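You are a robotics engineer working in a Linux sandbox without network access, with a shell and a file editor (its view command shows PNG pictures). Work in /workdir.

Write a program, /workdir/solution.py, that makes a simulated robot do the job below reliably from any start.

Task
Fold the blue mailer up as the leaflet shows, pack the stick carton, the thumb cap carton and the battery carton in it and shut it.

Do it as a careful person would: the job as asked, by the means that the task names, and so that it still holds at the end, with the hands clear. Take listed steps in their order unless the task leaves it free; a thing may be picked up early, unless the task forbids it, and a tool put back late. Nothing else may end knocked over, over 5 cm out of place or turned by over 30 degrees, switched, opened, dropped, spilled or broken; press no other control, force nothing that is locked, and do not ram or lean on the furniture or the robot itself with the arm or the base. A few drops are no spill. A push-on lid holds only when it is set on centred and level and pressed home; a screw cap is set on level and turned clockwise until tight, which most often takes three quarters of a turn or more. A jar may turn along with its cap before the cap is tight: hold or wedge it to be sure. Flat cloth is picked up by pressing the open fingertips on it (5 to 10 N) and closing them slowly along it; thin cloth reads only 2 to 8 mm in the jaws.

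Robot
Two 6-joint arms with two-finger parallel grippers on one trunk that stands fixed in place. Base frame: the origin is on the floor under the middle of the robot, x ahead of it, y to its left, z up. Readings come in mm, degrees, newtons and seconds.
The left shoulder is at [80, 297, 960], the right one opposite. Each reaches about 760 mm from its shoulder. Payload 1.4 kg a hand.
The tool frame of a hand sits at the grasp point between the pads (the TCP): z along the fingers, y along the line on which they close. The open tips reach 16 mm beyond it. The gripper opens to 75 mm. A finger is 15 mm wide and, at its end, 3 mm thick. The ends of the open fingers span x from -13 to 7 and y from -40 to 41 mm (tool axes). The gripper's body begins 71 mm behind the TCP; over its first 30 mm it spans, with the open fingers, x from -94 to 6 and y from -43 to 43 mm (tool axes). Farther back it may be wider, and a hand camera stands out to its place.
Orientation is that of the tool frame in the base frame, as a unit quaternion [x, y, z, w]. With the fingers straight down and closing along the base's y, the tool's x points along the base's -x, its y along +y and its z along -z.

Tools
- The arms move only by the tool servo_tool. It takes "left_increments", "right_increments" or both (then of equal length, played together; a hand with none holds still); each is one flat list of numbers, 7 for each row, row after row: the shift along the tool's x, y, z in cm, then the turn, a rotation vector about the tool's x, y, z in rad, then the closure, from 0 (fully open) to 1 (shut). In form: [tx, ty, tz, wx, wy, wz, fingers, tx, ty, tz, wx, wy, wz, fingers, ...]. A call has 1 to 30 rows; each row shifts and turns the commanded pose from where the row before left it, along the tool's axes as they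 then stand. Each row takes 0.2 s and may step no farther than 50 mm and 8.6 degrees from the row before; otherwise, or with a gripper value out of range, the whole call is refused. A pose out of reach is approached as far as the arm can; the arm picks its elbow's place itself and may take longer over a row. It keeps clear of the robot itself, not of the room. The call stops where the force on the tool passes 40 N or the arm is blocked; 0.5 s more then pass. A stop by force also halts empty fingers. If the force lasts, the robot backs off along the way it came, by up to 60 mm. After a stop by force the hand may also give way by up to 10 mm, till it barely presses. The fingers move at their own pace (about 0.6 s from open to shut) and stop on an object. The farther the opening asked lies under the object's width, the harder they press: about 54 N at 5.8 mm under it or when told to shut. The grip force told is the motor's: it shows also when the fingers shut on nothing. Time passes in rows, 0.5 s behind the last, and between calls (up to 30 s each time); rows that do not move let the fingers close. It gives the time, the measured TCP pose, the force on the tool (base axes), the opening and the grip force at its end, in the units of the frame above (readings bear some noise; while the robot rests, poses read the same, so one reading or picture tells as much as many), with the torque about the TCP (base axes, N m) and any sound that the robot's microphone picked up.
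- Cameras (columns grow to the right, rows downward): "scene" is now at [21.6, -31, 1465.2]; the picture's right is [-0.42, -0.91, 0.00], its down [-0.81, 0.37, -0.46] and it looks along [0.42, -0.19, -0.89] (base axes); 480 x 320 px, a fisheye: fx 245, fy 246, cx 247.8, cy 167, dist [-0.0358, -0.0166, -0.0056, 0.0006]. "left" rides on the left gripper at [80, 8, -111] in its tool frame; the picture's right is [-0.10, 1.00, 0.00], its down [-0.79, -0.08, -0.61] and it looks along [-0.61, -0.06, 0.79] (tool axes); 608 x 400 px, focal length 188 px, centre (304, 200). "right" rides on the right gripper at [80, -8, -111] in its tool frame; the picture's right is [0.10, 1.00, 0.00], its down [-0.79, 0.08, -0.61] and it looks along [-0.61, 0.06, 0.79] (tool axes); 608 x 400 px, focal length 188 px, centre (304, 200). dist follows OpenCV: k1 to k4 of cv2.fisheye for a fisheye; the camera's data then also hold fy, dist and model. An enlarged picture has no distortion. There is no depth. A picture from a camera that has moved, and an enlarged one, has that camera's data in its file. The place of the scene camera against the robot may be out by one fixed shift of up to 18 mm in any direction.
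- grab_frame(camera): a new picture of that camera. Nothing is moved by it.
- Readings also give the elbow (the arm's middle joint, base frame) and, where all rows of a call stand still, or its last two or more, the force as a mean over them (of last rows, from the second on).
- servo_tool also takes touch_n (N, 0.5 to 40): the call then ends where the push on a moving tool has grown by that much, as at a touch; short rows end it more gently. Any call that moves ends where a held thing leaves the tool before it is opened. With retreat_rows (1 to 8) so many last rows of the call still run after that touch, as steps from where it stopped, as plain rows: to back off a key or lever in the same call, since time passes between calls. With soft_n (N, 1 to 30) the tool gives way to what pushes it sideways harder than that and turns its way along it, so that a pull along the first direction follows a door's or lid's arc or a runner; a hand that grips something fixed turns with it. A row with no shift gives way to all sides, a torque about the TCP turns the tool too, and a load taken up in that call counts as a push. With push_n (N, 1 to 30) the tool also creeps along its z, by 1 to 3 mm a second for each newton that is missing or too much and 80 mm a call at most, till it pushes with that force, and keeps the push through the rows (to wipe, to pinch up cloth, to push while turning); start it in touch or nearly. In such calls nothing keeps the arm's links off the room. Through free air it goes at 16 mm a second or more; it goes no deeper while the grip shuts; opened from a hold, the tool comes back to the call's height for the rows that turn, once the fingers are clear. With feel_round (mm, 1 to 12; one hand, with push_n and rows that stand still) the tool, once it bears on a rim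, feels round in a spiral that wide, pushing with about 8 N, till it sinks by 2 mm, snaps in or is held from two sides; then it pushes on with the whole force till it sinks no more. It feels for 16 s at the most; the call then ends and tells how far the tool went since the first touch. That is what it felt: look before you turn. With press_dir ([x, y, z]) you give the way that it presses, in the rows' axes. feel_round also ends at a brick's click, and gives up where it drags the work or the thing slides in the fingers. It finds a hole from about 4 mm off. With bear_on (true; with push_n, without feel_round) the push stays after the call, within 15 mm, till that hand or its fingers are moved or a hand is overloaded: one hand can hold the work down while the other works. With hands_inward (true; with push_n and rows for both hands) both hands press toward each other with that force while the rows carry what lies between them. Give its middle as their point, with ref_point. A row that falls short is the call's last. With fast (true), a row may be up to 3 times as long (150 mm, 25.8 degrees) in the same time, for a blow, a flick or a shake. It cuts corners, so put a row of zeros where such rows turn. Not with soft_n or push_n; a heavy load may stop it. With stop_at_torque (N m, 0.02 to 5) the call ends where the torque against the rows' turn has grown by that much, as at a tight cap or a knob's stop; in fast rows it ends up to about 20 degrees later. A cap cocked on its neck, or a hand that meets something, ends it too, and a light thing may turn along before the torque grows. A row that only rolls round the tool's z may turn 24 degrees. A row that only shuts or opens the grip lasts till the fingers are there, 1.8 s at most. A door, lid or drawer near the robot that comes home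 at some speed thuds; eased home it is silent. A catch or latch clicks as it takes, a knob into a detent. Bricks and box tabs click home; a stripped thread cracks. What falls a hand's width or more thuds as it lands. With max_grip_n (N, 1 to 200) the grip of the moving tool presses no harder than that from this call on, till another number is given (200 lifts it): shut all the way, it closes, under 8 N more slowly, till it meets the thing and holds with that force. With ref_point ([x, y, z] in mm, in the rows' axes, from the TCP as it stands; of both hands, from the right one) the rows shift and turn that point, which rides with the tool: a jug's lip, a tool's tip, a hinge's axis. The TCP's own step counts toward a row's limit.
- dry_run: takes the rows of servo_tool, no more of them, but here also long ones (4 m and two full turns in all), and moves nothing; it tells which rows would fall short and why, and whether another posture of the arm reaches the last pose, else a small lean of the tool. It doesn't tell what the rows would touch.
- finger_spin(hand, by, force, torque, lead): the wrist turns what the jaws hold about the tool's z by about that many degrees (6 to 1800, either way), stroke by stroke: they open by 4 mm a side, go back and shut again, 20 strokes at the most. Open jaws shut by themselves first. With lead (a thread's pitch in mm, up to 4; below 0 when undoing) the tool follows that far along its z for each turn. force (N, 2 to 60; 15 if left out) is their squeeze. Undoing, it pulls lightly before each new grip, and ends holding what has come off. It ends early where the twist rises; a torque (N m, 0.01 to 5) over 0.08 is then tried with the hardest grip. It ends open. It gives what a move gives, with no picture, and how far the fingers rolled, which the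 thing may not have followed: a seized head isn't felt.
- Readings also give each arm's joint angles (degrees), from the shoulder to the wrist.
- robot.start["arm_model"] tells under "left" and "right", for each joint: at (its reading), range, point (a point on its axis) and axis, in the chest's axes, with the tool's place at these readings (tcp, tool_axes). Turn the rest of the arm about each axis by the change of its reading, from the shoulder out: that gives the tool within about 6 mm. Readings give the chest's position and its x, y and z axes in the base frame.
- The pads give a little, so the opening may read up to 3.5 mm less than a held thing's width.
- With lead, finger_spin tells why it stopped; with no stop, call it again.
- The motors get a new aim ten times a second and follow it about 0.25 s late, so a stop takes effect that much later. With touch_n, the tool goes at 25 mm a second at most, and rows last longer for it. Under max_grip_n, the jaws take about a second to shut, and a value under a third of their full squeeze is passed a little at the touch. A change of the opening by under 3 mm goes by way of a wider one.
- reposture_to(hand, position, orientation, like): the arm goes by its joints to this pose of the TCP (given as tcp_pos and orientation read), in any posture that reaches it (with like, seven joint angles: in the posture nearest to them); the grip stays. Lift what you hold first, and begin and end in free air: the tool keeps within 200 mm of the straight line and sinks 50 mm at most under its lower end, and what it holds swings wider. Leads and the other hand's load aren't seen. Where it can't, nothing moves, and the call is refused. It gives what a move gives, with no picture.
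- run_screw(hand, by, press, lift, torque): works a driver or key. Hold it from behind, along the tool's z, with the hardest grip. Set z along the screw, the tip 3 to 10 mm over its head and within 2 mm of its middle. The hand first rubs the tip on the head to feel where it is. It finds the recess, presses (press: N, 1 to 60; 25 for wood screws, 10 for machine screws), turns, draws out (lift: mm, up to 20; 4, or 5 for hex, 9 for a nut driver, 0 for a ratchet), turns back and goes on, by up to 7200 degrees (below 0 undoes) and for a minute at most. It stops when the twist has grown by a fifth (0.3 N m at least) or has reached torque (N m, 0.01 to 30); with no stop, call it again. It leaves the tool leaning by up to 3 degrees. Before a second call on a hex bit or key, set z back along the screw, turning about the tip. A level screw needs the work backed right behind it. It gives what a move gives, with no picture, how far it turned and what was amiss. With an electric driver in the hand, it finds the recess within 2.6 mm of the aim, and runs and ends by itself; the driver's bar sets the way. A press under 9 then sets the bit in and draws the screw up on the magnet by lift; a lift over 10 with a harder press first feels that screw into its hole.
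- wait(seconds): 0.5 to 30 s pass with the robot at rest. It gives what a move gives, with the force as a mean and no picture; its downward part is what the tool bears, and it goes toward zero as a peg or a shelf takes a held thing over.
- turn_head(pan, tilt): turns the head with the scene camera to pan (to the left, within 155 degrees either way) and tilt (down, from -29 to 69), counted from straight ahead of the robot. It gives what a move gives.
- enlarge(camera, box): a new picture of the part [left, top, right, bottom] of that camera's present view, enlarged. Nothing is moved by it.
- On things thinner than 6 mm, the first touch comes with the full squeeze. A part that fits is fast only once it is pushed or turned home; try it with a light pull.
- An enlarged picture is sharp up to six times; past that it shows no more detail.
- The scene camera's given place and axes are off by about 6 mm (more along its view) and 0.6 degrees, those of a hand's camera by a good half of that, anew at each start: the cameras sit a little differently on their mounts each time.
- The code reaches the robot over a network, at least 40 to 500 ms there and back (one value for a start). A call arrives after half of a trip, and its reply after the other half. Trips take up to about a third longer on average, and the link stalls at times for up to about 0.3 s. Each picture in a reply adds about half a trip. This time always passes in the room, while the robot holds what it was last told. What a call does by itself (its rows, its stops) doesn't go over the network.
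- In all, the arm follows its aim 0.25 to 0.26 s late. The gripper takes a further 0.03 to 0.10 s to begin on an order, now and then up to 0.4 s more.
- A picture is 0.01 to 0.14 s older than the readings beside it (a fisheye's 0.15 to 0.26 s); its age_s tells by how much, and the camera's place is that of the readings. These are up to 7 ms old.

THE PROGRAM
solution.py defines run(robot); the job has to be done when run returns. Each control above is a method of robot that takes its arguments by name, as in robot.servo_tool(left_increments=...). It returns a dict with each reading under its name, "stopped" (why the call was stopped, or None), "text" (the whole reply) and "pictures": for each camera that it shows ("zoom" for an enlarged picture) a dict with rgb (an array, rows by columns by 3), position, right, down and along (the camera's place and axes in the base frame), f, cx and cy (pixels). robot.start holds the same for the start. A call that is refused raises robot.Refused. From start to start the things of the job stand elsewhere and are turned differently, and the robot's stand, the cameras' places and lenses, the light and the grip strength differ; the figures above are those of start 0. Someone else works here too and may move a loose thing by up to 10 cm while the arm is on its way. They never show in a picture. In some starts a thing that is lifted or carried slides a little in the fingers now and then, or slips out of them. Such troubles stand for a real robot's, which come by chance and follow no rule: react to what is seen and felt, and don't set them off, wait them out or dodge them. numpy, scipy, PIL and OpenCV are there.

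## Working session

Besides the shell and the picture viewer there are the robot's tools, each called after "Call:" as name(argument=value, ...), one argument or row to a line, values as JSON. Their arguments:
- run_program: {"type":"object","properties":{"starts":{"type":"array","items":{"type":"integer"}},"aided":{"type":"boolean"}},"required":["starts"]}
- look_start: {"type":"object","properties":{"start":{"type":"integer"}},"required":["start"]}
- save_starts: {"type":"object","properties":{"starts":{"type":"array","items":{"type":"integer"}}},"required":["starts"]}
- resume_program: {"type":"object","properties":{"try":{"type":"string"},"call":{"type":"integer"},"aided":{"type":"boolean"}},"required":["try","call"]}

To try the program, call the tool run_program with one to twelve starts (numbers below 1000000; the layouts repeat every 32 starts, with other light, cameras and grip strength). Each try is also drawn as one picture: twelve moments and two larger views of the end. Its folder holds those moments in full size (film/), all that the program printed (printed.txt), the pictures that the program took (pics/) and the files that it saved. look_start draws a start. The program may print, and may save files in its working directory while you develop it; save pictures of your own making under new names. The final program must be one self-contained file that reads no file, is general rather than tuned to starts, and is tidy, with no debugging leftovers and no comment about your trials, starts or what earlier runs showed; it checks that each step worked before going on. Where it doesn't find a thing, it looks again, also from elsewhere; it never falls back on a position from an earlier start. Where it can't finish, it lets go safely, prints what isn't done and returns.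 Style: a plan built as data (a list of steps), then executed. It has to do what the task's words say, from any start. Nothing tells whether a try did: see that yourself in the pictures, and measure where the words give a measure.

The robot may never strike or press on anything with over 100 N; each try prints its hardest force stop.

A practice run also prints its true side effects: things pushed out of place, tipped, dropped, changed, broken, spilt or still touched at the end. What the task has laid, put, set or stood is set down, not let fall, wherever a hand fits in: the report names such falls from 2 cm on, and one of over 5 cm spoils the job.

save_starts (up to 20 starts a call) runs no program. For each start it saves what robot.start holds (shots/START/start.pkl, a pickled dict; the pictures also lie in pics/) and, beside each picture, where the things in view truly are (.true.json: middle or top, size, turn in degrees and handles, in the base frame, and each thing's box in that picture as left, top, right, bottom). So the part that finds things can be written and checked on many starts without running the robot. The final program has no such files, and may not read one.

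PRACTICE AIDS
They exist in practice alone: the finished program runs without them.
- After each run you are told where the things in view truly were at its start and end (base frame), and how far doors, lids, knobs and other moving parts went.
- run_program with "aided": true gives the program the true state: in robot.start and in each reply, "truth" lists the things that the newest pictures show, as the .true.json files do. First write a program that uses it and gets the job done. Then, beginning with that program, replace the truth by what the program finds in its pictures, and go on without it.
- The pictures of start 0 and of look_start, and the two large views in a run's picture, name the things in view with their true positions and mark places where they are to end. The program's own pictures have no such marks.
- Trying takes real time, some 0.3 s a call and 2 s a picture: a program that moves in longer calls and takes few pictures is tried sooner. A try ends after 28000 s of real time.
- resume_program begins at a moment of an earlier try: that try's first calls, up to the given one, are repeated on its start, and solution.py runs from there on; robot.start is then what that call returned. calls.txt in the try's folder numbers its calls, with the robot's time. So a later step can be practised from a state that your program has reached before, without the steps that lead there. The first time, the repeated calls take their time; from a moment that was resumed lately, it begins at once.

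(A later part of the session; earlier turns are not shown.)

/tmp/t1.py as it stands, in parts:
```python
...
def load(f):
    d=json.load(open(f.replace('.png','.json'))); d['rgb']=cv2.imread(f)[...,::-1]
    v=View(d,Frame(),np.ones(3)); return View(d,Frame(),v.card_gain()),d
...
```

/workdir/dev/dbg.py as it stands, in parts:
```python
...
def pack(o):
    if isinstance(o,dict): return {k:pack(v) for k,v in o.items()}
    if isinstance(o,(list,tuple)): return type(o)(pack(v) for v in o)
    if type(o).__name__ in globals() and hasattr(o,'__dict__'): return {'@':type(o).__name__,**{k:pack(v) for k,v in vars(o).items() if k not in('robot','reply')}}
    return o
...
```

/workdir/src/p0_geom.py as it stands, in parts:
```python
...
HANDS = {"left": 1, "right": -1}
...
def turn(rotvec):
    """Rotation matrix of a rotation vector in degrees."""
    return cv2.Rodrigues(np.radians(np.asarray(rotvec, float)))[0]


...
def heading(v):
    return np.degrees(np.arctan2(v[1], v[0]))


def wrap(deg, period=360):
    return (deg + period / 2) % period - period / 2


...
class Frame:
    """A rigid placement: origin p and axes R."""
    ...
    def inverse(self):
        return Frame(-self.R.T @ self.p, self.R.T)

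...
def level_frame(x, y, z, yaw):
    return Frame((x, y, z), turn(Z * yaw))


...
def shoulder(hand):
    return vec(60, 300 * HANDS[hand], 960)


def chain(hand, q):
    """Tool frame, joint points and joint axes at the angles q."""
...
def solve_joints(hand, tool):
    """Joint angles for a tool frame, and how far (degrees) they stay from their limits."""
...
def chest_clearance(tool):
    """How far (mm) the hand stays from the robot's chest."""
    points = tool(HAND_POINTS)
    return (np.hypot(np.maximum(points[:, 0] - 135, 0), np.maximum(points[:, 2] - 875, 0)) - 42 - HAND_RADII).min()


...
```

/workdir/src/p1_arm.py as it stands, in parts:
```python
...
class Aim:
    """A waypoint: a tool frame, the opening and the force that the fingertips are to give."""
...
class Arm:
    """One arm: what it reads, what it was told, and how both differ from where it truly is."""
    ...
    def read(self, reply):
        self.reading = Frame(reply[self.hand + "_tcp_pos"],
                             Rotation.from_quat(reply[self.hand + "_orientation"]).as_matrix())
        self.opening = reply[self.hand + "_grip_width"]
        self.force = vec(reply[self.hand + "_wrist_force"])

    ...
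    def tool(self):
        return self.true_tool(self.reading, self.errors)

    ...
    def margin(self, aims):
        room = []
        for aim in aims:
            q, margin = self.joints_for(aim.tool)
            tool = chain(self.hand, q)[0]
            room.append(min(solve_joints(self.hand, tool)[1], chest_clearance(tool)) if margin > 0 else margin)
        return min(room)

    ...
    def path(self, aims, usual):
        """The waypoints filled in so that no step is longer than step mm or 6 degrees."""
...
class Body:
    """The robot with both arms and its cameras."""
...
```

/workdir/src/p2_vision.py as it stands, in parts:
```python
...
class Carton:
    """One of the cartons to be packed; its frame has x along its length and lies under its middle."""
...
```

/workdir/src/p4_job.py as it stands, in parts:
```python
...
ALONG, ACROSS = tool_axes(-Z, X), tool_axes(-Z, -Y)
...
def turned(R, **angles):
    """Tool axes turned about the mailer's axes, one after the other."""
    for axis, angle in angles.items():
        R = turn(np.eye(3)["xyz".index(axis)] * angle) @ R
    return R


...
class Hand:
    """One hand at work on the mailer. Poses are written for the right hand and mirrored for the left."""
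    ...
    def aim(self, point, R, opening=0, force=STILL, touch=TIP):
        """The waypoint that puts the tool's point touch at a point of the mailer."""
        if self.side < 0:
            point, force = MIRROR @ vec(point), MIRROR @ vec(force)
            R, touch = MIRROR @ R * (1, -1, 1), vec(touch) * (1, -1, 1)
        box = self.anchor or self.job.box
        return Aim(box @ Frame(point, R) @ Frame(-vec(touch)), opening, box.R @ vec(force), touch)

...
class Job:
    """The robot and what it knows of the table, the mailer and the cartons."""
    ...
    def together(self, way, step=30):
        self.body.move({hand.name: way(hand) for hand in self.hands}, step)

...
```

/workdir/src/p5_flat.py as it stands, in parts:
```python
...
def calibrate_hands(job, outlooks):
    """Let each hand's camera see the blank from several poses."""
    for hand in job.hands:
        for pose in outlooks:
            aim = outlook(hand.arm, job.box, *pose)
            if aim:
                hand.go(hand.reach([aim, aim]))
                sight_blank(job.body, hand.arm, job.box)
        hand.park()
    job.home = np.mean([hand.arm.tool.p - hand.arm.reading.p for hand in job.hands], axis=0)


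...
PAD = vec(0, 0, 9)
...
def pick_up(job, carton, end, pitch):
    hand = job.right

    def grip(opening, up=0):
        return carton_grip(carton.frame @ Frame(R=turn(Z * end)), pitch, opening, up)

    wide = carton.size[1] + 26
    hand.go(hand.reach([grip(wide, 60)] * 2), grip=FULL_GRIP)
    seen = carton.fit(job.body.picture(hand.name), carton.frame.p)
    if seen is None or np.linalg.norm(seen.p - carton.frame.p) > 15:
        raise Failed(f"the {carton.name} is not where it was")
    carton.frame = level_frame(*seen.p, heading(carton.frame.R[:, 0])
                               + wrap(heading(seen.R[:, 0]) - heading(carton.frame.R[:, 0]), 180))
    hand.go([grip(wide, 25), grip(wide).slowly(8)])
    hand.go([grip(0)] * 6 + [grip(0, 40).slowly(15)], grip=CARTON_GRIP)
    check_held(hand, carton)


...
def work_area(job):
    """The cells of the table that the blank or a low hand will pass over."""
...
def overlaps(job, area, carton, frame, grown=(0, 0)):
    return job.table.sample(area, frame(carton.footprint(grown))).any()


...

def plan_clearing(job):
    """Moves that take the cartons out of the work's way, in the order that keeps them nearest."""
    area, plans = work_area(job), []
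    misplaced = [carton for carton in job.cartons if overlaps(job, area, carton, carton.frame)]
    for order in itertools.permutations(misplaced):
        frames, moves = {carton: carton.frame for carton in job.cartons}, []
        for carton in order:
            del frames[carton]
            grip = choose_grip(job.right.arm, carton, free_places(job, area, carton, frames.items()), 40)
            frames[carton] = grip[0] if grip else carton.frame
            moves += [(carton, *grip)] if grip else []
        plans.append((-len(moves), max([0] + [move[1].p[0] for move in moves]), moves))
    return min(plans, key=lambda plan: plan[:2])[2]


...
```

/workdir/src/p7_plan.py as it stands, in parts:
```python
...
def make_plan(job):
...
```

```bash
        step("lay the blank square", slide_blank, check=lambda: job.is_at(flat_station(job), 20, 6)),
        step("calibrate the hands at the work", calibrate_hands, OUTLOOKS, check=lambda: calibrated(job)),
        step("lift the front wall", lift_front, check=folded("front", 20)),
        step("raise the front wall", catch_front),
        step("fold the back wall up", fold_back, check=folded("back", 52)),
        step("fold the front wall up", overfold_front),
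        *(step(f"fold the {hand.name} {wall} ear in", fold_ear, hand, wall,
               check=folded(f"{hand.name} {wall} ear", 55)) for hand in (right, left) for wall in ("back", "front")),
        step("set the back wall upright", raise_back, check=folded("back", 78)),
        step("roll the right wall over", roll_side, right, BACK_EAR, check=lambda: job.body.clicks >= 1),
        step("roll the left wall over", roll_side, left, SIDE_WALL, check=lambda: job.body.clicks >= 2),
        step("let the box stand", stand_free),
        *(step(f"pack the {carton.name}", pack, carton, check=lambda carton=carton: packed(job, carton))
          for carton in job.cartons),
        step("fold the tuck flap", fold_tuck, check=folded("tuck", 48)),
        *(step(f"fold the {hand.name} wing", fold_wing, hand, check=folded(f"{hand.name} wing", 70))
          for hand in (right, left)),
        step("shut the lid", shut_lid),
    ]


def perform(job, step):
    """Try a step till its check passes; the reason if it never does."""
    for _ in range(ATTEMPTS):
        try:
            step.action()
            if step.check():
                return None
            reason = "its check failed"
        except Failed as failure:
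            reason = str(failure)
            recover(job)
    return reason


def recover(job):
    for hand in job.hands:
        if not hand.hold:
            try:
                hand.back_off()
                hand.park()
            except Failed:
                pass


def run(robot):
    job = Job(robot)
    plan = make_plan(job)
    for number, step in enumerate(plan):
        reason = perform(job, step)
        if reason:
            for hand in job.hands:
                hand.release()
            recover(job)
            print(f"Could not {step.name}: {reason}.")
            print("Not done:", ", ".join(later.name for later in plan[number:]))
            return
    print("The mailer is folded, packed and shut.")
E
python3 - <<'E'
import re
p='/workdir/src/p2_vision.py'; s=open(p).read()
s=s.replace('''    def under_blank(self, blanks):''','''    def sample(self, canvas, points):
        cells = np.clip(np.round((points[:, :2] - self.CORNER) / self.CELL), 0, np.array(self.SHAPE) - 1).astype(int)
        return canvas[cells[:, 0], cells[:, 1]]

    def under_blank(self, blanks):''')
s=s.replace('''    def corners(self, frame, grown=0):
        signs = np.array([(x, y, z) for x in (-0.5, 0.5) for y in (-0.5, 0.5) for z in (0, 1)])
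        return frame(signs * (self.size + vec(grown, grown, 0) * 2))
''','''    def corners(self, frame):
        return frame(self.size * [(x, y, z) for x in (-0.5, 0.5) for y in (-0.5, 0.5) for z in (0, 1)])

    def outline(self, grown):
        return (self.size / 2 + vec(grown, 0)) * [(-1, -1, 0), (1, -1, 0), (1, 1, 0), (-1, 1, 0)]

    def footprint(self, grown):
        return (self.size / 2 + vec(grown, 0)) * [(x, y, 0) for x in (-1, -0.5, 0, 0.5, 1) for y in (-1, 0, 1)]
''')
open(p,'w').write(s)
p='/workdir/src/p0_geom.py'; s=open(p).read()
s=s.replace('import re\n','import itertools\nimport re\n',1); open(p,'w').write(s)
E
cat > src/dbg.py <<'E'


# ================================================================== DEBUG
import pickle,base64,sys,zlib,types,copy,traceback,time as _time
np.set_printoptions(precision=0,suppress=True,linewidth=170)
_m=types.ModuleType('solmod'); sys.modules['solmod']=_m
for _k,_v in list(globals().items()):
    if isinstance(_v,type) and _v.__module__==Frame.__module__ and _v is not Frame: _v.__module__='solmod'; setattr(_m,_k,_v)
Frame.__module__='solmod'; _m.Frame=Frame
STATE=None; STOP=None; LOUD=0; TRIES=None; EXTRA=None
def short(n): return ''.join(w[0] for w in n.split()).upper().replace('BM','')
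CODE={'FW':'front','BW':'back','L':'lid','TF':'tuck'}
for _s in('left','right'):
    for _c,_n in(('FE','front ear'),('BE','back ear'),('OW','wall'),('WT','top'),('IW','inner'),('LW','wing')): CODE[_s[0].upper()+_c]=f'{_s} {_n}'
NAME={v:k for k,v in CODE.items()}; KNOWN={}; LAST={}
def tthing(name): return KNOWN.get(name)
def tangles(full=False):
    o=[]
    for n,t in sorted(KNOWN.items()):
        if 'now' in t and (abs(t['now']-LAST.get(n,0))>3 or full and abs(t['now'])>3): o.append(f"{short(n)}={t['now']:.0f}"); LAST[n]=t['now']
    t=tthing('blue mailer')
    return (f"M({t['centre'][0]:.0f},{t['centre'][1]:.0f},{t['yaw']+90:.0f})"+(f" t{t['tilt']:.0f}" if t['tilt']>2 else '')+' ' if t else '')+' '.join(o)
class Spy:
    def __init__(s,r): s.r=r; s.start=r.start; s.n=0; s.see(r.start)
    def see(s,r): KNOWN.update({t['name']:t for t in r.get('truth') or []})
    def __getattr__(s,k):
        def f(**kw):
            s.n+=1; r=getattr(s.r,k)(**kw)
            for l in r.get('text','').splitlines():
                if k in('servo_tool','wait') and not l.startswith(('left_','right_','chest','head','time','stops so')) and 'joints allow' not in l and l.strip(): print('   >>',s.n,l[:120])
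            s.see(r); return r
        return f
class _P(pickle.Pickler):
    def persistent_id(s,o):
        if isinstance(o,Spy): return 'spy'
        if isinstance(o,Hold): return [k for k,v in globals().items() if v is o][0]
class _U(pickle.Unpickler):
    def persistent_load(s,p): return SPY if p=='spy' else globals()[p]
def save_state(job,i):
    import io
    b=job.body; keep=b.reply,b.wide; b.reply=None
    if b.wide: b.wide=copy.copy(b.wide); b.wide.rgb=np.zeros(b.wide.rgb.shape,np.uint8); b.wide.blue=None
    f=io.BytesIO(); _P(f).dump((job,SPY.n,i,DBG)); b.reply,b.wide=keep
    open(f'st_{i}.pkl','wb').write(zlib.compress(f.getvalue()))
DBG={'off':np.zeros(3)}
def box_err(job):
    t=tthing('blue mailer')
    if not t: return ''
    e=(job.box.p-DBG['off']-t['centre'])@job.box.R
    return f"e({e[0]:.0f},{e[1]:.0f},{wrap(heading(job.box.R[:,0])-t['yaw']):.0f})"
_look=Job.look
def look(job,doubts=(),*a,**k):
    r=_look(job,doubts,*a,**k)
    tr={CODE.get(short(n)):t['now'] for n,t in KNOWN.items() if 'now' in t}
    if LOUD>=1: print('    look',SPY.n,box_err(job),' '.join(f"{NAME[n]}={job.angles[n]:.0f}/{tr.get(n,np.nan):.0f}" for n in dict(doubts)),f'mis{job.misfit if hasattr(job,"misfit") else r:.0f}')
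    return r
Job.look=look
_blank=Job.look_at_blank
def look_at_blank(job):
    _blank(job); t=tthing('blue mailer')
    if t: DBG['off']=job.box.p-t['centre']
Job.look_at_blank=look_at_blank
_go=Hand.go
def go(h,*a,**k):
    _go(h,*a,**k)
    f=sys._getframe(1)
    if LOUD>=2 and h.job.box: print(f'      {SPY.n} {h.name[0]} {f.f_code.co_name}',h.miss(),'F',h.arm.force@h.job.box.R*(h.side,1,1),f'w{h.arm.opening:.1f}',tangles())
    if LOUD>=3 and h.job.box and f.f_code.co_name not in('park','release','calibrate_hands'): h.job.body.close_up((h.job.box((0,20,50))+h.arm.tool.p)/2,170)
Hand.go=go
_recover=recover
def recover(job):
    e=sys.exc_info()
    if e[1]: print('  ! failed',SPY.n,str(e[1])[:90],[f'{f.name}:{f.lineno}' for f in traceback.extract_tb(e[2])[1:] if f.name not in('<lambda>','go','move','look')][:3],tangles())
    _recover(job)
def run(robot):
    global SPY,ATTEMPTS
    import io
    SPY=Spy(robot); first=0; t0=_time.time()
    if TRIES: ATTEMPTS=TRIES
    if STATE: job,SPY.n,first,d=_U(io.BytesIO(zlib.decompress(base64.b64decode(STATE)))).load(); DBG.update(d); job.body.reply=robot.start
    else: job=Job(SPY)
    SPY.job=job
    if EXTRA: return EXTRA(job)
    for i,step in list(enumerate(make_plan(job)))[first:STOP]:
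        save_state(job,i); chk=step.check
        def check():
            ok=chk()
            if not ok: print('  ! check',SPY.n,tangles())
            return ok
        step.check=check
        reason=perform(job,step)
        if LOUD or reason: print(f'{i} {step.name[:26]} c{SPY.n} {_time.time()-t0:.0f}s',reason or '',tangles())
        if reason: return
    save_state(job,i+1); print('END',SPY.n,f'{_time.time()-t0:.0f}s',tangles(True))
E
cat > mk.sh <<'E'
#!/bin/bash
# mk.sh "LOUD=2;STOP=6" [run_dir_glob step]
cd /workdir; cat src/p[0-9]* src/dbg.py > solution.py; echo "$1" >> solution.py
[ -n "$X" ] && cat $X >> solution.py
if [ -n "$2" ]; then python3 - "$2" "$3" <<'P'
import sys,base64,pickle,glob,zlib,io
d=sorted(glob.glob(f'runs/{sys.argv[1]}*'))[-1]
b=open(f'{d}/st_{sys.argv[2]}.pkl','rb').read()
class Any:
    def __init__(s,*a,**k): pass
class U(pickle.Unpickler):
    def persistent_load(s,p): return None
    def find_class(s,m,n): return Any if m=='solmod' else super().find_class(m,n)
open('solution.py','a').write(f"\nSTATE={base64.b64encode(b)!r}\n"); print('resume',d,'call',U(io.BytesIO(zlib.decompress(b))).load()[1])
P
fi
python3 -m py_compile solution.py
E
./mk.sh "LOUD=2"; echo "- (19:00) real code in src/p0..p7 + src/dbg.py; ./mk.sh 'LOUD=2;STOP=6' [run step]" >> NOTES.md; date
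```

```text
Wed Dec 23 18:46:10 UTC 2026
```

```bash
cd /workdir; cat dev/lay2.py; cat > fake.py <<'E'
"""offline kinematic run: python3 fake.py layouts... [-a arms check] [-s from:to]"""
import sys,pickle,numpy as np,os,glob,re,subprocess,copy,time
from scipy.spatial.transform import Rotation
src=''.join(open(f).read() for f in sorted(glob.glob('/workdir/src/p[0-9]*'))); G={'__name__':'sol'}; exec(compile(src,'sol','exec'),G); globals().update({k:v for k,v in G.items() if not k.startswith('__')})
LAY={}
for l in open('/workdir/lay.txt'):
    v=[int(x) for x in re.findall(r'-?\d+',l)]; LAY[v[0]]=dict(front=v[1],right=v[3],M=v[5:8])
class Fake:
    def __init__(s,n): s.start=pickle.load(open(f'/workdir/shots/{n}/start.pkl','rb'))
    def reply(s):
        r=dict(s.start); r['text']=''; r['stopped']=None
        for h,a in s.job.body.arms.items():
            t=chain(h,a.joints)[0]; r[h+'_tcp_pos']=t.p; r[h+'_orientation']=Rotation.from_matrix(t.R).as_quat(); r[h+'_grip_width']=a.aim.opening; r[h+'_wrist_force']=[0,0,0]
        return r
    def __getattr__(s,k): return lambda **kw: s.reply()
LOW={}
orows=Arm.rows_to
def rows_to(a,aim):
    r=orows(a,aim); LOW['rows']=LOW.get('rows',0)+len(r)
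    for k,v in((a.hand[0]+'m',solve_joints(a.hand,a.command)[1]),(a.hand[0]+'c',chest_clearance(a.command))):
        if v<LOW.get(k,99): LOW[k]=v; LOW[k+'@']=f"{J.box.inverse()(aim.tool.p).round()} q{solve_joints(a.hand,a.command)[0].round()}"
    return r
Arm.rows_to=rows_to
def balls(a):
    t,P,A=chain(a.hand,a.joints); w=a.aim.opening/2
    L=[((0,s*w,z),r) for s in(1,-1) for z,r in((12,5),(-10,10))]+[((x,s*(w+12),z),r) for s in(1,-1) for x,z,r in((-5,-35,14),(-35,-35,14),(-8,-58,16),(-45,-58,16),(-80,-60,14))]
    L+=[((x,y,-88),20) for x in(-12,-45,-76) for y in(-25,25)]+[((-44,0,z),34) for z in(-120,-150,-180)]+[((88,0,-124),24),((45,0,-135),10)]
    C=[t(p) for p,r in L]+[P[4],P[3],(P[3]+P[4])/2]+[P[2]+(P[3]-P[2])*k for k in(0,.2,.4,.6,.8)]; R=[r for p,r in L]+[45,45,40]+[45]*5
    C+=[P[4]+A[4]*HANDS[a.hand]*k for k in(35,70)]; R+=[34,34]
    return np.array(C),np.array(R)
omove=Body.move
def move(b,ways,step=30,grip=None):
    if '-a' in sys.argv:
        paths={h:b.arms[h].path(w,step) for h,w in ways.items()}
        for i in range(max(map(len,paths.values()))):
            S=[]
            for h,a in b.arms.items():
                c=copy.copy(a)
                if h in paths: c.aim=paths[h][min(i,len(paths[h])-1)]; c.joints=solve_joints(h,c.aim.tool)[0]
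                S.append(balls(c))
            D=np.linalg.norm(S[0][0][:,None]-S[1][0],axis=2)-S[0][1][:,None]-S[1][1]
            if D.min()<LOW.get('arms',99): LOW['arms']=D.min(); LOW['arms@']=str([int(v) for v in np.unravel_index(D.argmin(),D.shape)])+sys._getframe(2).f_code.co_name
    return omove(b,ways,step,grip)
Body.move=move
Hand.pinches=lambda *a:True
Job.look=lambda *a,**k:0; Job.look_at_blank=lambda j:None; Job.look_for=lambda j,c:None
Body.picture=Body.close_up=lambda *a:None; Carton.fit=lambda c,v,n:c.frame
G['sight_blank']=lambda *a:None; G['check_held']=lambda *a:None; G['survey']=lambda j:j.together(Hand.parking)
oplan=G['plan_clearing']
def pc(job):
    t=time.time(); m=oplan(job); need=[c for c in job.cartons if overlaps(job,work_area(job),c,c.frame)]
    print(f'   clear {len(m)}/{len(need)} {time.time()-t:.1f}s',[(c.colour[0],*p.p[:2].astype(int).tolist(),e,a,b) for c,p,e,a,b,*_ in m]); J.moves=m; return m
G['plan_clearing']=pc
args=[a for a in sys.argv[1:] if a.isdigit()]; sel=[a for a in sys.argv if ':' in a]; lo,hi=map(int,sel[0].split(':')) if sel else(0,99)
for n in map(int,args) if args else range(32):
    F=Fake(n); J=F.job=Job(F); L=LAY[n]; T={t['name']:t for t in __import__('json').load(open(glob.glob(f'/workdir/shots/{n}/pics/*scene*.true.json')[0]))}
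    J.box=level_frame(*L['M'][:2],740,L['M'][2]-90); t=J.table; t.front,t.right=L['front'],L['right']
    t.top=np.uint8((t.points[...,0]>t.front)&(t.points[...,0]<t.front+470)&(t.points[...,1]>t.right))
    for c in J.cartons: c.frame=level_frame(*T[c.name]['centre'][:2],740,T[c.name]['yaw'])
    print('layout',n,L)
    for i,s in enumerate(make_plan(J)):
        if i>hi: break
        LOW.clear()
        try: s.action()
        except Failed as e: print('   FAILED',s.name,e)
        for c,p,*_ in getattr(J,'moves',[]): c.frame=p
        bad=[f"{k}={LOW[k]:.0f} {LOW[k+'@']}" for k,lim in(('lm',4),('rm',4),('lc',2),('rc',2),('arms',20)) if LOW.get(k,99)<lim]
        if i>=lo and (bad or '-v' in sys.argv): print('  ',i,s.name,LOW.get('rows'),*bad)
E
python3 dev/lay2.py > lay.txt; python3 fake.py 11 -a -v
```

```text
import pickle,json,glob,sys
exec(''.join(open(f).read() for f in sorted(glob.glob('dev/p[0-2]*'))))
for n in range(32):
    st=pickle.load(open(f'shots/{n}/start.pkl','rb'))
    v=View(st['pictures']['scene'],Frame())
    xs=np.arange(100,950,2.);ys=np.arange(-450,650,2.)
    P=np.stack([*np.meshgrid(xs,ys,indexing='ij'),np.full((len(xs),len(ys)),740.)],-1)
    im=v.sample(v.rgb,v.project(P)).astype(float)
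    wood=((im[...,0]-im[...,2])/(im.sum(2)+20)>.15)&(im.sum(2)>230)
    wood=cv2.morphologyEx(wood.astype(np.uint8),cv2.MORPH_OPEN,np.ones((3,3)))
    i=np.where(wood.sum(1)>15)[0];k=np.where(wood.sum(0)>15)[0]
    T={t['name']:t for f in glob.glob(f'shots/{n}/pics/*.true.json') for t in json.load(open(f))['things']}
    m=T['blue mailer']
    s=f"{n:2d} tab x{xs[i[0]]:.0f}..{xs[i[-1]]:.0f} y{ys[k[0]]:.0f}..{ys[k[-1]]:.0f} M({m['centre'][0]:.0f},{m['centre'][1]:.0f},{m['yaw']+90:.0f})"
    for k in('stick','thumb cap','battery'):
        t=T.get(k+' carton')
        if t: c=t['centre']; s+=f" {k[0]}({c[0]:.0f},{c[1]:.0f})r{np.hypot(c[0]-60,c[1]+300):.0f}"
    print(s)Traceback (most recent call last):
  File "/workdir/fake.py", line 56, in <module>
    F=Fake(n); J=F.job=Job(F); L=LAY[n]; T={t['name']:t for t in __import__('json').load(open(glob.glob(f'/workdir/shots/{n}/pics/*scene*.true.json')[0]))}
                                            ~^^^^^^^^
TypeError: string indices must be integers, not 'str'
```

```bash
cd /workdir; sed -i "s|T={t\['name'\]:t for t in __import__.*|T={t['name']:t for f in glob.glob(f'/workdir/shots/{n}/pics/*.true.json') for t in __import__('json').load(open(f))['things']}|" fake.py; python3 fake.py 11 -a -v
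```

```text
layout 11 {'front': 282, 'right': -336, 'M': [407, 59, 7]}
   0 find the blank 28
   1 calibrate the hands 274
   clear 2/2 0.5s [('w', 522, -298, 0, 20, 20), ('o', 594, -298, 0, 20, 20)]
   2 clear the cartons away 130
   3 lay the blank square 98
   4 calibrate the hands at the work 384
   5 lift the front wall 126
   6 raise the front wall 98
   7 fold the back wall up 106
   8 fold the front wall up 90
   9 fold the right back ear in 74
   10 fold the right front ear in 69
   11 fold the left back ear in 101
   12 fold the left front ear in 69
   13 set the back wall upright 52
   14 roll the right wall over 180 arms=14 [34, 34]lock_side
   15 roll the left wall over 203 arms=10 [34, 34]lock_side
   16 let the box stand 67 arms=5 [34, 34]release
   17 pack the thumb cap carton 76
   18 pack the battery carton 102
   19 pack the stick carton 99
   20 fold the tuck flap 110
   21 fold the right wing 71
   22 fold the left wing 88
   23 shut the lid 179
```

```bash
cd /workdir; ./mk.sh "LOUD=2;TRIES=1"; timeout 500 python3 fake.py 2>&1 | cut -c1-250
```

```text
layout 0 {'front': 274, 'right': -248, 'M': [409, 176, -29]}
   clear 2/2 0.5s [('w', 522, -222, 0, 20, 20), ('o', 522, -150, 0, 20, 20)]
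   FAILED pack the thumb cap carton the thumb cap carton is out of reach
layout 1 {'front': 232, 'right': -164, 'M': [354, 169, 1]}
   clear 2/3 1.6s [('g', 632, -138, 0, 30, 30), ('w', 640, -66, 0, 40, 40)]
layout 2 {'front': 322, 'right': -278, 'M': [444, 132, 18]}
   clear 2/2 0.5s [('w', 522, -252, 180, 20, 20), ('o', 522, -180, 0, 20, 20)]
layout 3 {'front': 230, 'right': -238, 'M': [429, 134, 5]}
   clear 3/3 1.5s [('g', 518, -212, 0, 20, 20), ('w', 582, -212, 0, 15, 15), ('o', 526, -140, 0, 30, 30)]
layout 4 {'front': 336, 'right': -192, 'M': [454, 231, 14]}
   clear 1/3 1.4s [('o', 536, -166, 180, 20, 20)]
   FAILED pack the thumb cap carton the thumb cap carton is out of reach
   FAILED pack the battery carton the battery carton is out of reach
layout 5 {'front': 276, 'right': -232, 'M': [400, 146, 8]}
   clear 3/3 1.5s [('w', 524, -206, 0, 20, 20), ('o', 596, -206, 180, 40, 40), ('g', 628, -134, 0, 30, 30)]
layout 6 {'front': 246, 'right': -230, 'M': [380, 134, -1]}
   clear 3/3 1.7s [('g', 526, -204, 180, 20, 20), ('o', 598, -204, 180, 20, 20), ('w', 630, -132, 0, 30, 30)]
layout 7 {'front': 282, 'right': -198, 'M': [468, 223, -5]}
   clear 3/3 1.6s [('w', 522, -172, 0, 20, 20), ('o', 594, -172, 0, 20, 20), ('g', 634, -100, 0, 35, 35)]
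layout 8 {'front': 232, 'right': -180, 'M': [392, 200, 15]}
   clear 3/3 1.7s [('g', 520, -154, 0, 20, 20), ('w', 592, -154, 180, 20, 20), ('o', 640, -94, 0, 35, 35)]
layout 9 {'front': 324, 'right': -192, 'M': [460, 208, 12]}
   clear 2/3 1.5s [('w', 524, -166, 180, 35, 35), ('o', 596, -166, 0, 20, 20)]
   FAILED pack the thumb cap carton the thumb cap carton is out of reach
layout 10 {'front': 280, 'right': -112, 'M': [397, 264, 26]}
   clear 1/3 2.5s [('w', 640, -86, 180, 35, 35)]
   FAILED pack the thumb cap carton the thumb cap carton is out of reach
layout 11 {'front': 282, 'right': -336, 'M': [407, 59, 7]}
   clear 2/2 0.6s [('w', 522, -298, 0, 20, 20), ('o', 594, -298, 0, 20, 20)]
layout 12 {'front': 282, 'right': -230, 'M': [430, 195, -23]}
   clear 2/2 0.6s [('w', 626, -204, 180, 25, 25), ('o', 634, -132, 0, 30, 30)]
layout 13 {'front': 274, 'right': -180, 'M': [452, 245, -25]}
   clear 1/3 1.3s [('g', 522, -154, 0, 20, 20)]
   FAILED pack the battery carton the battery carton is out of reach
   FAILED pack the stick carton the stick carton is out of reach
layout 14 {'front': 278, 'right': -240, 'M': [451, 189, -33]}
   clear 3/3 1.2s [('g', 518, -214, 0, 20, 20), ('o', 526, -142, 180, 20, 20), ('w', 582, -214, 180, 20, 20)]
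layout 15 {'front': 280, 'right': -236, 'M': [458, 152, -15]}
   clear 3/3 1.5s [('g', 520, -210, 0, 20, 20), ('w', 592, -210, 180, 30, 30), ('o', 592, -150, 180, 20, 20)]
layout 16 {'front': 344, 'right': -294, 'M': [449, 59, 28]}
   clear 1/1 0.3s [('w', 592, -268, 180, 20, 20)]
   FAILED pack the stick carton the stick carton is out of reach
layout 17 {'front': 330, 'right': -132, 'M': [455, 277, 7]}
   clear 0/2 0.5s []
   FAILED pack the stick carton the stick carton is out of reach
layout 18 {'front': 372, 'right': -118, 'M': [490, 212, 14]}
   clear 0/2 0.5s []
   5 lift the front wall 118 lm=-4 [-32. -64.  43.] q[ 17.  72.  53.  92.  49. -76.]
   6 raise the front wall 90 rm=0 [ 61. 106. 120.] q[ 30.  72.  15.  72.  61. -56.]
   7 fold the back wall up 115 rm=0 [ 64. 177. 117.] q[ 30.  71.  18.  70.  63. -55.]
   FAILED pack the thumb cap carton the thumb cap carton is out of reach
   FAILED pack the battery carton the battery carton is out of reach
   20 fold the tuck flap 115 rm=0 [ 94.  52. 266.] q[ 25.  47.  30.  88.  63. -62.]
layout 19 {'front': 238, 'right': -352, 'M': [413, 85, 175]}
   clear 2/2 0.5s [('g', 518, -302, 0, 20, 20), ('o', 590, -302, 0, 20, 20)]
layout 20 {'front': 246, 'right': -166, 'M': [371, 124, 13]}
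   clear 3/3 1.5s [('g', 630, -140, 180, 30, 30), ('o', 526, -140, 180, 20, 20), ('w', 638, -68, 0, 40, 40)]
layout 21 {'front': 184, 'right': -198, 'M': [283, 149, 2]}
   clear 2/3 1.7s [('g', 520, -172, 180, 20, 20), ('w', 592, -172, 180, 20, 20)]
layout 22 {'front': 204, 'right': -268, 'M': [283, 29, 13]}
   clear 2/2 0.5s [('g', 580, -242, 180, 20, 20), ('o', 580, -158, 0, 20, 20)]
layout 23 {'front': 342, 'right': -284, 'M': [428, 58, -4]}
   clear 1/1 0.3s [('w', 534, -150, 0, 20, 20)]
   FAILED pack the thumb cap carton the thumb cap carton is out of reach
layout 24 {'front': 320, 'right': -286, 'M': [421, 73, 4]}
   clear 1/1 0.3s [('w', 528, -152, 180, 25, 25)]
layout 25 {'front': 306, 'right': -230, 'M': [384, 150, 4]}
   clear 3/3 1.4s [('g', 522, -204, 0, 20, 20), ('w', 594, -204, 0, 20, 20), ('o', 634, -132, 180, 30, 30)]
layout 26 {'front': 246, 'right': -226, 'M': [402, 146, 30]}
   clear 3/3 1.5s [('g', 518, -200, 0, 20, 20), ('o', 590, -200, 180, 20, 20), ('w', 638, -128, 180, 30, 30)]
layout 27 {'front': 284, 'right': -124, 'M': [427, 248, -19]}
   clear 2/3 2.5s [('w', 636, -98, 0, 35, 35), ('o', 644, -38, 0, 45, 45)]
layout 28 {'front': 216, 'right': -332, 'M': [379, -10, -27]}
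   clear 3/3 1.6s [('g', 520, -306, 180, 20, 20), ('w', 544, -234, 180, 5, 5), ('o', 592, -306, 0, 20, 20)]
layout 29 {'front': 196, 'right': -264, 'M': [348, 96, 12]}
   clear 2/2 0.6s [('w', 612, -238, 0, 20, 20), ('o', 612, -166, 180, 25, 25)]
layout 30 {'front': 294, 'right': -140, 'M': [437, 244, -9]}
   clear 2/3 2.5s [('o', 638, -114, 0, 35, 35), ('w', 638, -54, 180, 40, 40)]
layout 31 {'front': 180, 'right': -182, 'M': [361, 218, -28]}
   clear 2/3 1.4s [('g', 516, -156, 0, 20, 20), ('w', 588, -156, 0, 20, 20)]
```

Call:
run_program(
  starts=[11],
  aided=true,
)

```text
start 11: the program ran to its end; ended at 274 s after 110 calls; force stops 0; side effects: none; picture: runs/078_start11/film.png
truly, at the start (base frame, mm): blue mailer middle [407.0, 59.0, 741.0], turned -83.0 degrees; stick carton middle [381.0, -243.0, 748.0], turned 163.0 degrees; blue mailer inside top [411.0, 59.0, 743.0], turned -83.0 degrees; thumb cap carton middle [583.0, -174.0, 748.0], turned 2.0 degrees; battery carton middle [354.0, -139.0, 748.0], turned -106.0 degrees; blue mailer front wall middle [321.0, 48.0, 741.0], turned to 0.0 degrees (shut 90.0, open 0.0); blue mailer right front ear middle [336.0, -59.0, 741.0], turned to -0.0 degrees (shut 90.0, open 0.0); blue mailer left front ear middle [308.0, 155.0, 741.0], turned to -0.0 degrees (shut 90.0, open 0.0); blue mailer right inner wall middle [432.0, -140.0, 741.0], turned to -0.0 degrees (shut 90.0, open 0.0); blue mailer right wall top middle [428.0, -103.0, 741.0], turned to -0.0 degrees (shut 90.0, open 0.0); blue mailer right outer wall middle [423.0, -64.0, 741.0], turned to -0.0 degrees (shut 90.0, open 0.0); blue mailer left outer wall middle [391.0, 182.0, 741.0], turned to -0.0 degrees (shut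 90.0, open 0.0); blue mailer left wall top middle [386.0, 220.0, 741.0], turned to -0.0 degrees (shut 90.0, open 0.0); blue mailer back wall middle [493.0, 70.0, 741.0], turned to -0.0 degrees (shut 90.0, open 0.0); blue mailer right back ear middle [505.0, -37.0, 741.0], turned to 0.0 degrees (shut 90.0, open 0.0); blue mailer left inner wall middle [381.0, 258.0, 741.0], turned to -0.0 degrees (shut 90.0, open 0.0)
truly, at the end (base frame, mm): blue mailer middle [374.0, 50.0, 742.0], turned -88.0 degrees; stick carton middle [523.0, -289.0, 748.0], turned -180.0 degrees; blue mailer inside top [378.0, 50.0, 743.0], turned -88.0 degrees; thumb cap carton middle [583.0, -174.0, 748.0], turned 2.0 degrees; battery carton middle [519.0, -218.0, 748.0], turned 178.0 degrees; yellow lead middle [401.0, 374.0, 743.0]; black lead middle [401.0, 468.0, 743.0]; blue mailer left inner wall middle [365.0, 251.0, 742.0], turned to 0.0 degrees (shut 90.0, open 0.0); yellow plug middle [473.0, 397.0, 746.0], turned -90.0 degrees; black plug middle [470.0, 445.0, 746.0], turned -90.0 degrees; yellow plug middle [473.0, 351.0, 746.0], turned -90.0 degrees; black plug middle [470.0, 491.0, 746.0], turned -90.0 degrees; blue mailer left wall top middle [367.0, 213.0, 742.0], turned to 0.0 degrees (shut 90.0, open 0.0); red plug middle [473.0, 539.0, 746.0], turned -90.0 degrees; blue mailer left outer wall middle [368.0, 174.0, 742.0], turned to -0.0 degrees (shut 90.0, open 0.0); blue mailer left front ear middle [284.0, 154.0, 742.0], turned to 0.3 degrees (shut 90.0, open 0.0)
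truly, parts that move: blue mailer front wall turns from 90 (shut) to 0 (open) degrees: 0 at the start, -0.1 to 0.1 on the way, 0 at the end; blue mailer right front ear turns from 90 (shut) to 0 (open) degrees: -0 at the start, -0 to 0.1 on the way, 0.1 at the end; blue mailer left front ear turns from 90 (shut) to 0 (open) degrees: -0 at the start, -0 to 0.3 on the way, 0.3 at the end; blue mailer right inner wall turns from 90 (shut) to 0 (open) degrees: -0 at the start, -0 to -0 on the way, -0 at the end; blue mailer right wall top turns from 90 (shut) to 0 (open) degrees: -0 at the start, -0 to 0.2 on the way, 0.2 at the end; blue mailer right outer wall turns from 90 (shut) to 0 (open) degrees: -0 at the start, -0 to -0 on the way, 0 at the end; blue mailer left outer wall turns from 90 (shut) to 0 (open) degrees: -0 at the start, -0 to 0.1 on the way, -0 at the end; blue mailer left wall top turns from 90 (shut) to 0 (open) degrees: -0 at the start, -0 to -0 on the way, 0 at the end
p [ 1. -2. -1.] F [-0.  0.  0.] w62.3 M(407,59,7) 
      45 r pick_up [ 1. -1. -1.] F [ 0.  0. -3.] w35.7 M(407,59,7) 
      46 r clear_cartons [ 3. -2. -2.] F [-1. -1. -0.] w35.7 M(407,59,7) 
      47 r clear_cartons [ 2. -2.  1.] F [-0. -3.  3.] w35.7 M(407,59,7) 
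      48 r clear_cartons [ 3. -1. -1.] F [ 0. -0. -2.] w49.8 M(407,59,7) 
      49 r park [-0. -1.  0.] F [1. 2. 0.] w0.0 M(407,59,7) 
2 clear the cartons away c55 220s  M(407,59,7) 
3 lay the blank square c65 271s  M(377,52,2) 
      66 r calibrate_hands [-0. -1. -0.] F [ 3. -3.  0.] w0.0 M(377,52,2) 
      68 r calibrate_hands [ 1.  0. -1.] F [ 4. -2.  0.] w0.0 M(377,52,2) 
      71 r calibrate_hands [ 2. -1. -3.] F [-1.  2. -1.] w0.0 M(377,52,2) 
      73 r calibrate_hands [ 2.  0. -3.] F [-1.  2. -1.] w0.0 M(377,52,2) 
      75 r calibrate_hands [ 1.  0. -1.] F [ 2. -3. -1.] w0.0 M(377,52,2) 
      77 r calibrate_hands [ 1.  1. -1.] F [ 1. -1. -0.] w0.0 M(377,52,2) 
      79 r calibrate_hands [ 2. -0. -4.] F [-3.  4.  1.] w0.0 M(377,52,2) 
      81 r park [ 1. -0.  0.] F [0. 3. 2.] w0.0 M(377,52,2) 
      82 l calibrate_hands [ 0. -2. -1.] F [ 2. -1. -0.] w0.0 M(377,52,2) 
      84 l calibrate_hands [ 1. -1. -1.] F [ 4. -2. -0.] w0.0 M(377,52,2) 
      87 l calibrate_hands [ 2.  0. -0.] F [0. 0. 0.] w0.0 M(377,52,2) 
      90 l calibrate_hands [ 2. -0. -0.] F [-0.  1. -1.] w0.0 M(377,52,2) 
      92 l calibrate_hands [ 2. -0. -0.] F [-0. -1.  1.] w0.0 M(377,52,2) 
      94 l calibrate_hands [ 1. -1. -0.] F [ 2. -3. -0.] w0.0 M(377,52,2) 
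      96 l calibrate_hands [ 1. -2. -2.] F [-1.  1. -0.] w0.0 M(377,52,2) 
      98 l park [-0. -1.  0.] F [-1. -0. -1.] w0.0 M(377,52,2) 
4 calibrate the hands at the c99 437s  M(377,52,2) 
      101 l lift_front [ 6. -6. -1.] F [ 4. -3. 16.] w74.5 M(377,52,2) 
      102 l lift_front [ 6. -3. -0.] F [ 3. -3. 11.] w63.1 M(376,52,2) 
      103 l lift_front [  7.   7. -21.] F [ 1. -3.  3.] w0.0 M(375,52,2) 
      104 l lift_front [  8. -16.  -0.] F [ 2. -3. 14.] w74.5 M(375,52,2) 
      105 l lift_front [ 9. -8. -1.] F [ 3. -4. 15.] w44.5 M(373,51,2) 
      106 l lift_front [  9.  -3. -19.] F [ 0. -5.  5.] w0.0 M(370,51,2) 
      107 l lift_front [  8. -22.  -0.] F [ 3. -4. 16.] w74.5 M(371,51,2) 
      108 l lift_front [ 2. -2. -1.] F [ 1. -1. -2.] w74.9 M(374,50,2) 
      109 l park [ 0. -2.  1.] F [ 0. -0. -2.] w0.0 M(374,50,2) 
    look 110 e(-0,-1,0) FW=-1/0 mis5795
  ! check 110 M(374,50,2) 
5 lift the front wall c110 513s its check failed M(374,50,2)
```

```bash
cd /workdir; grep -E "^[0-9]+ " runs/078_start11/printed.txt; cat > /tmp/reach.py <<'E'
import sys; sys.argv=['x','99:0']; src=open('/workdir/fake.py').read().split('args=[')[0]; exec(src)
import json
for n in range(32):
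    F=Fake(n); J=F.job=Job(F); T={t['name']:t for f in glob.glob(f'/workdir/shots/{n}/pics/*.true.json') for t in json.load(open(f))['things']}
    for c in J.cartons:
        f=level_frame(*T[c.name]['centre'][:2],740,T[c.name]['yaw']); r=np.hypot(f.p[0]-60,f.p[1]+300)
        def ok(end,roll=0,off=0,arm=J.right.arm): return [p for p in range(-10,49,3) if arm.margin([Aim(f@Frame(R=turn(Z*end))@Frame((off,0,12+u),turned(ALONG,y=p,x=roll))@Frame(-PAD)) for u in(0,40)])>4]
        a=ok(0)+ok(180)
        if not a:
            b=ok(90)+ok(270); a2=ok(0,0,15)+ok(180,0,15); c2=[p for e in(0,180) for ro in(-12,12) for p in ok(e,ro,12)]; d=[p for e in(90,270) for ro in(-12,12) for p in ok(e,ro,6)]
            print(n,c.colour,f.p[:2],f'r{r:.0f} off{wrap(T[c.name]["yaw"]-heading(f.p-shoulder("right")),180):.0f}','len',b[:1],'end',a2[:1],'roll',c2[:1],'lenroll',d[:1],'left',(ok(0,arm=J.left.arm)+ok(180,arm=J.left.arm))[:1])
E
python3 /tmp/reach.py
```

```text
0 find the blank c6 14s  M(407,59,7) 
1 calibrate the hands c28 128s  M(407,59,7) 
2 clear the cartons away c55 220s  M(407,59,7) 
3 lay the blank square c65 271s  M(377,52,2) 
4 calibrate the hands at the c99 437s  M(377,52,2) 
5 lift the front wall c110 513s its check failed M(374,50,2) 
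0 green [695. -47.] r684 off-66 len [] end [] roll [] lenroll [47] left []
4 green [641. -45.] r634 off65 len [41] end [] roll [] lenroll [32] left []
4 white [654.  36.] r682 off-1 len [] end [44] roll [47] lenroll [] left []
9 green [622.  16.] r645 off55 len [47] end [] roll [44] lenroll [38] left []
10 green [607.  49.] r649 off-46 len [] end [] roll [38] lenroll [41] left [29]
16 orange [ 658. -178.] r610 off57 len [35] end [] roll [29] lenroll [26] left []
17 orange [624.  29.] r653 off52 len [] end [] roll [44] lenroll [41] left []
18 green [732.  42.] r754 off-57 len [] end [] roll [] lenroll [] left []
18 white [740. -56.] r722 off-46 len [] end [] roll [] lenroll [] left []
23 green [719. -97.] r690 off-61 len [] end [] roll [] lenroll [] left []
```

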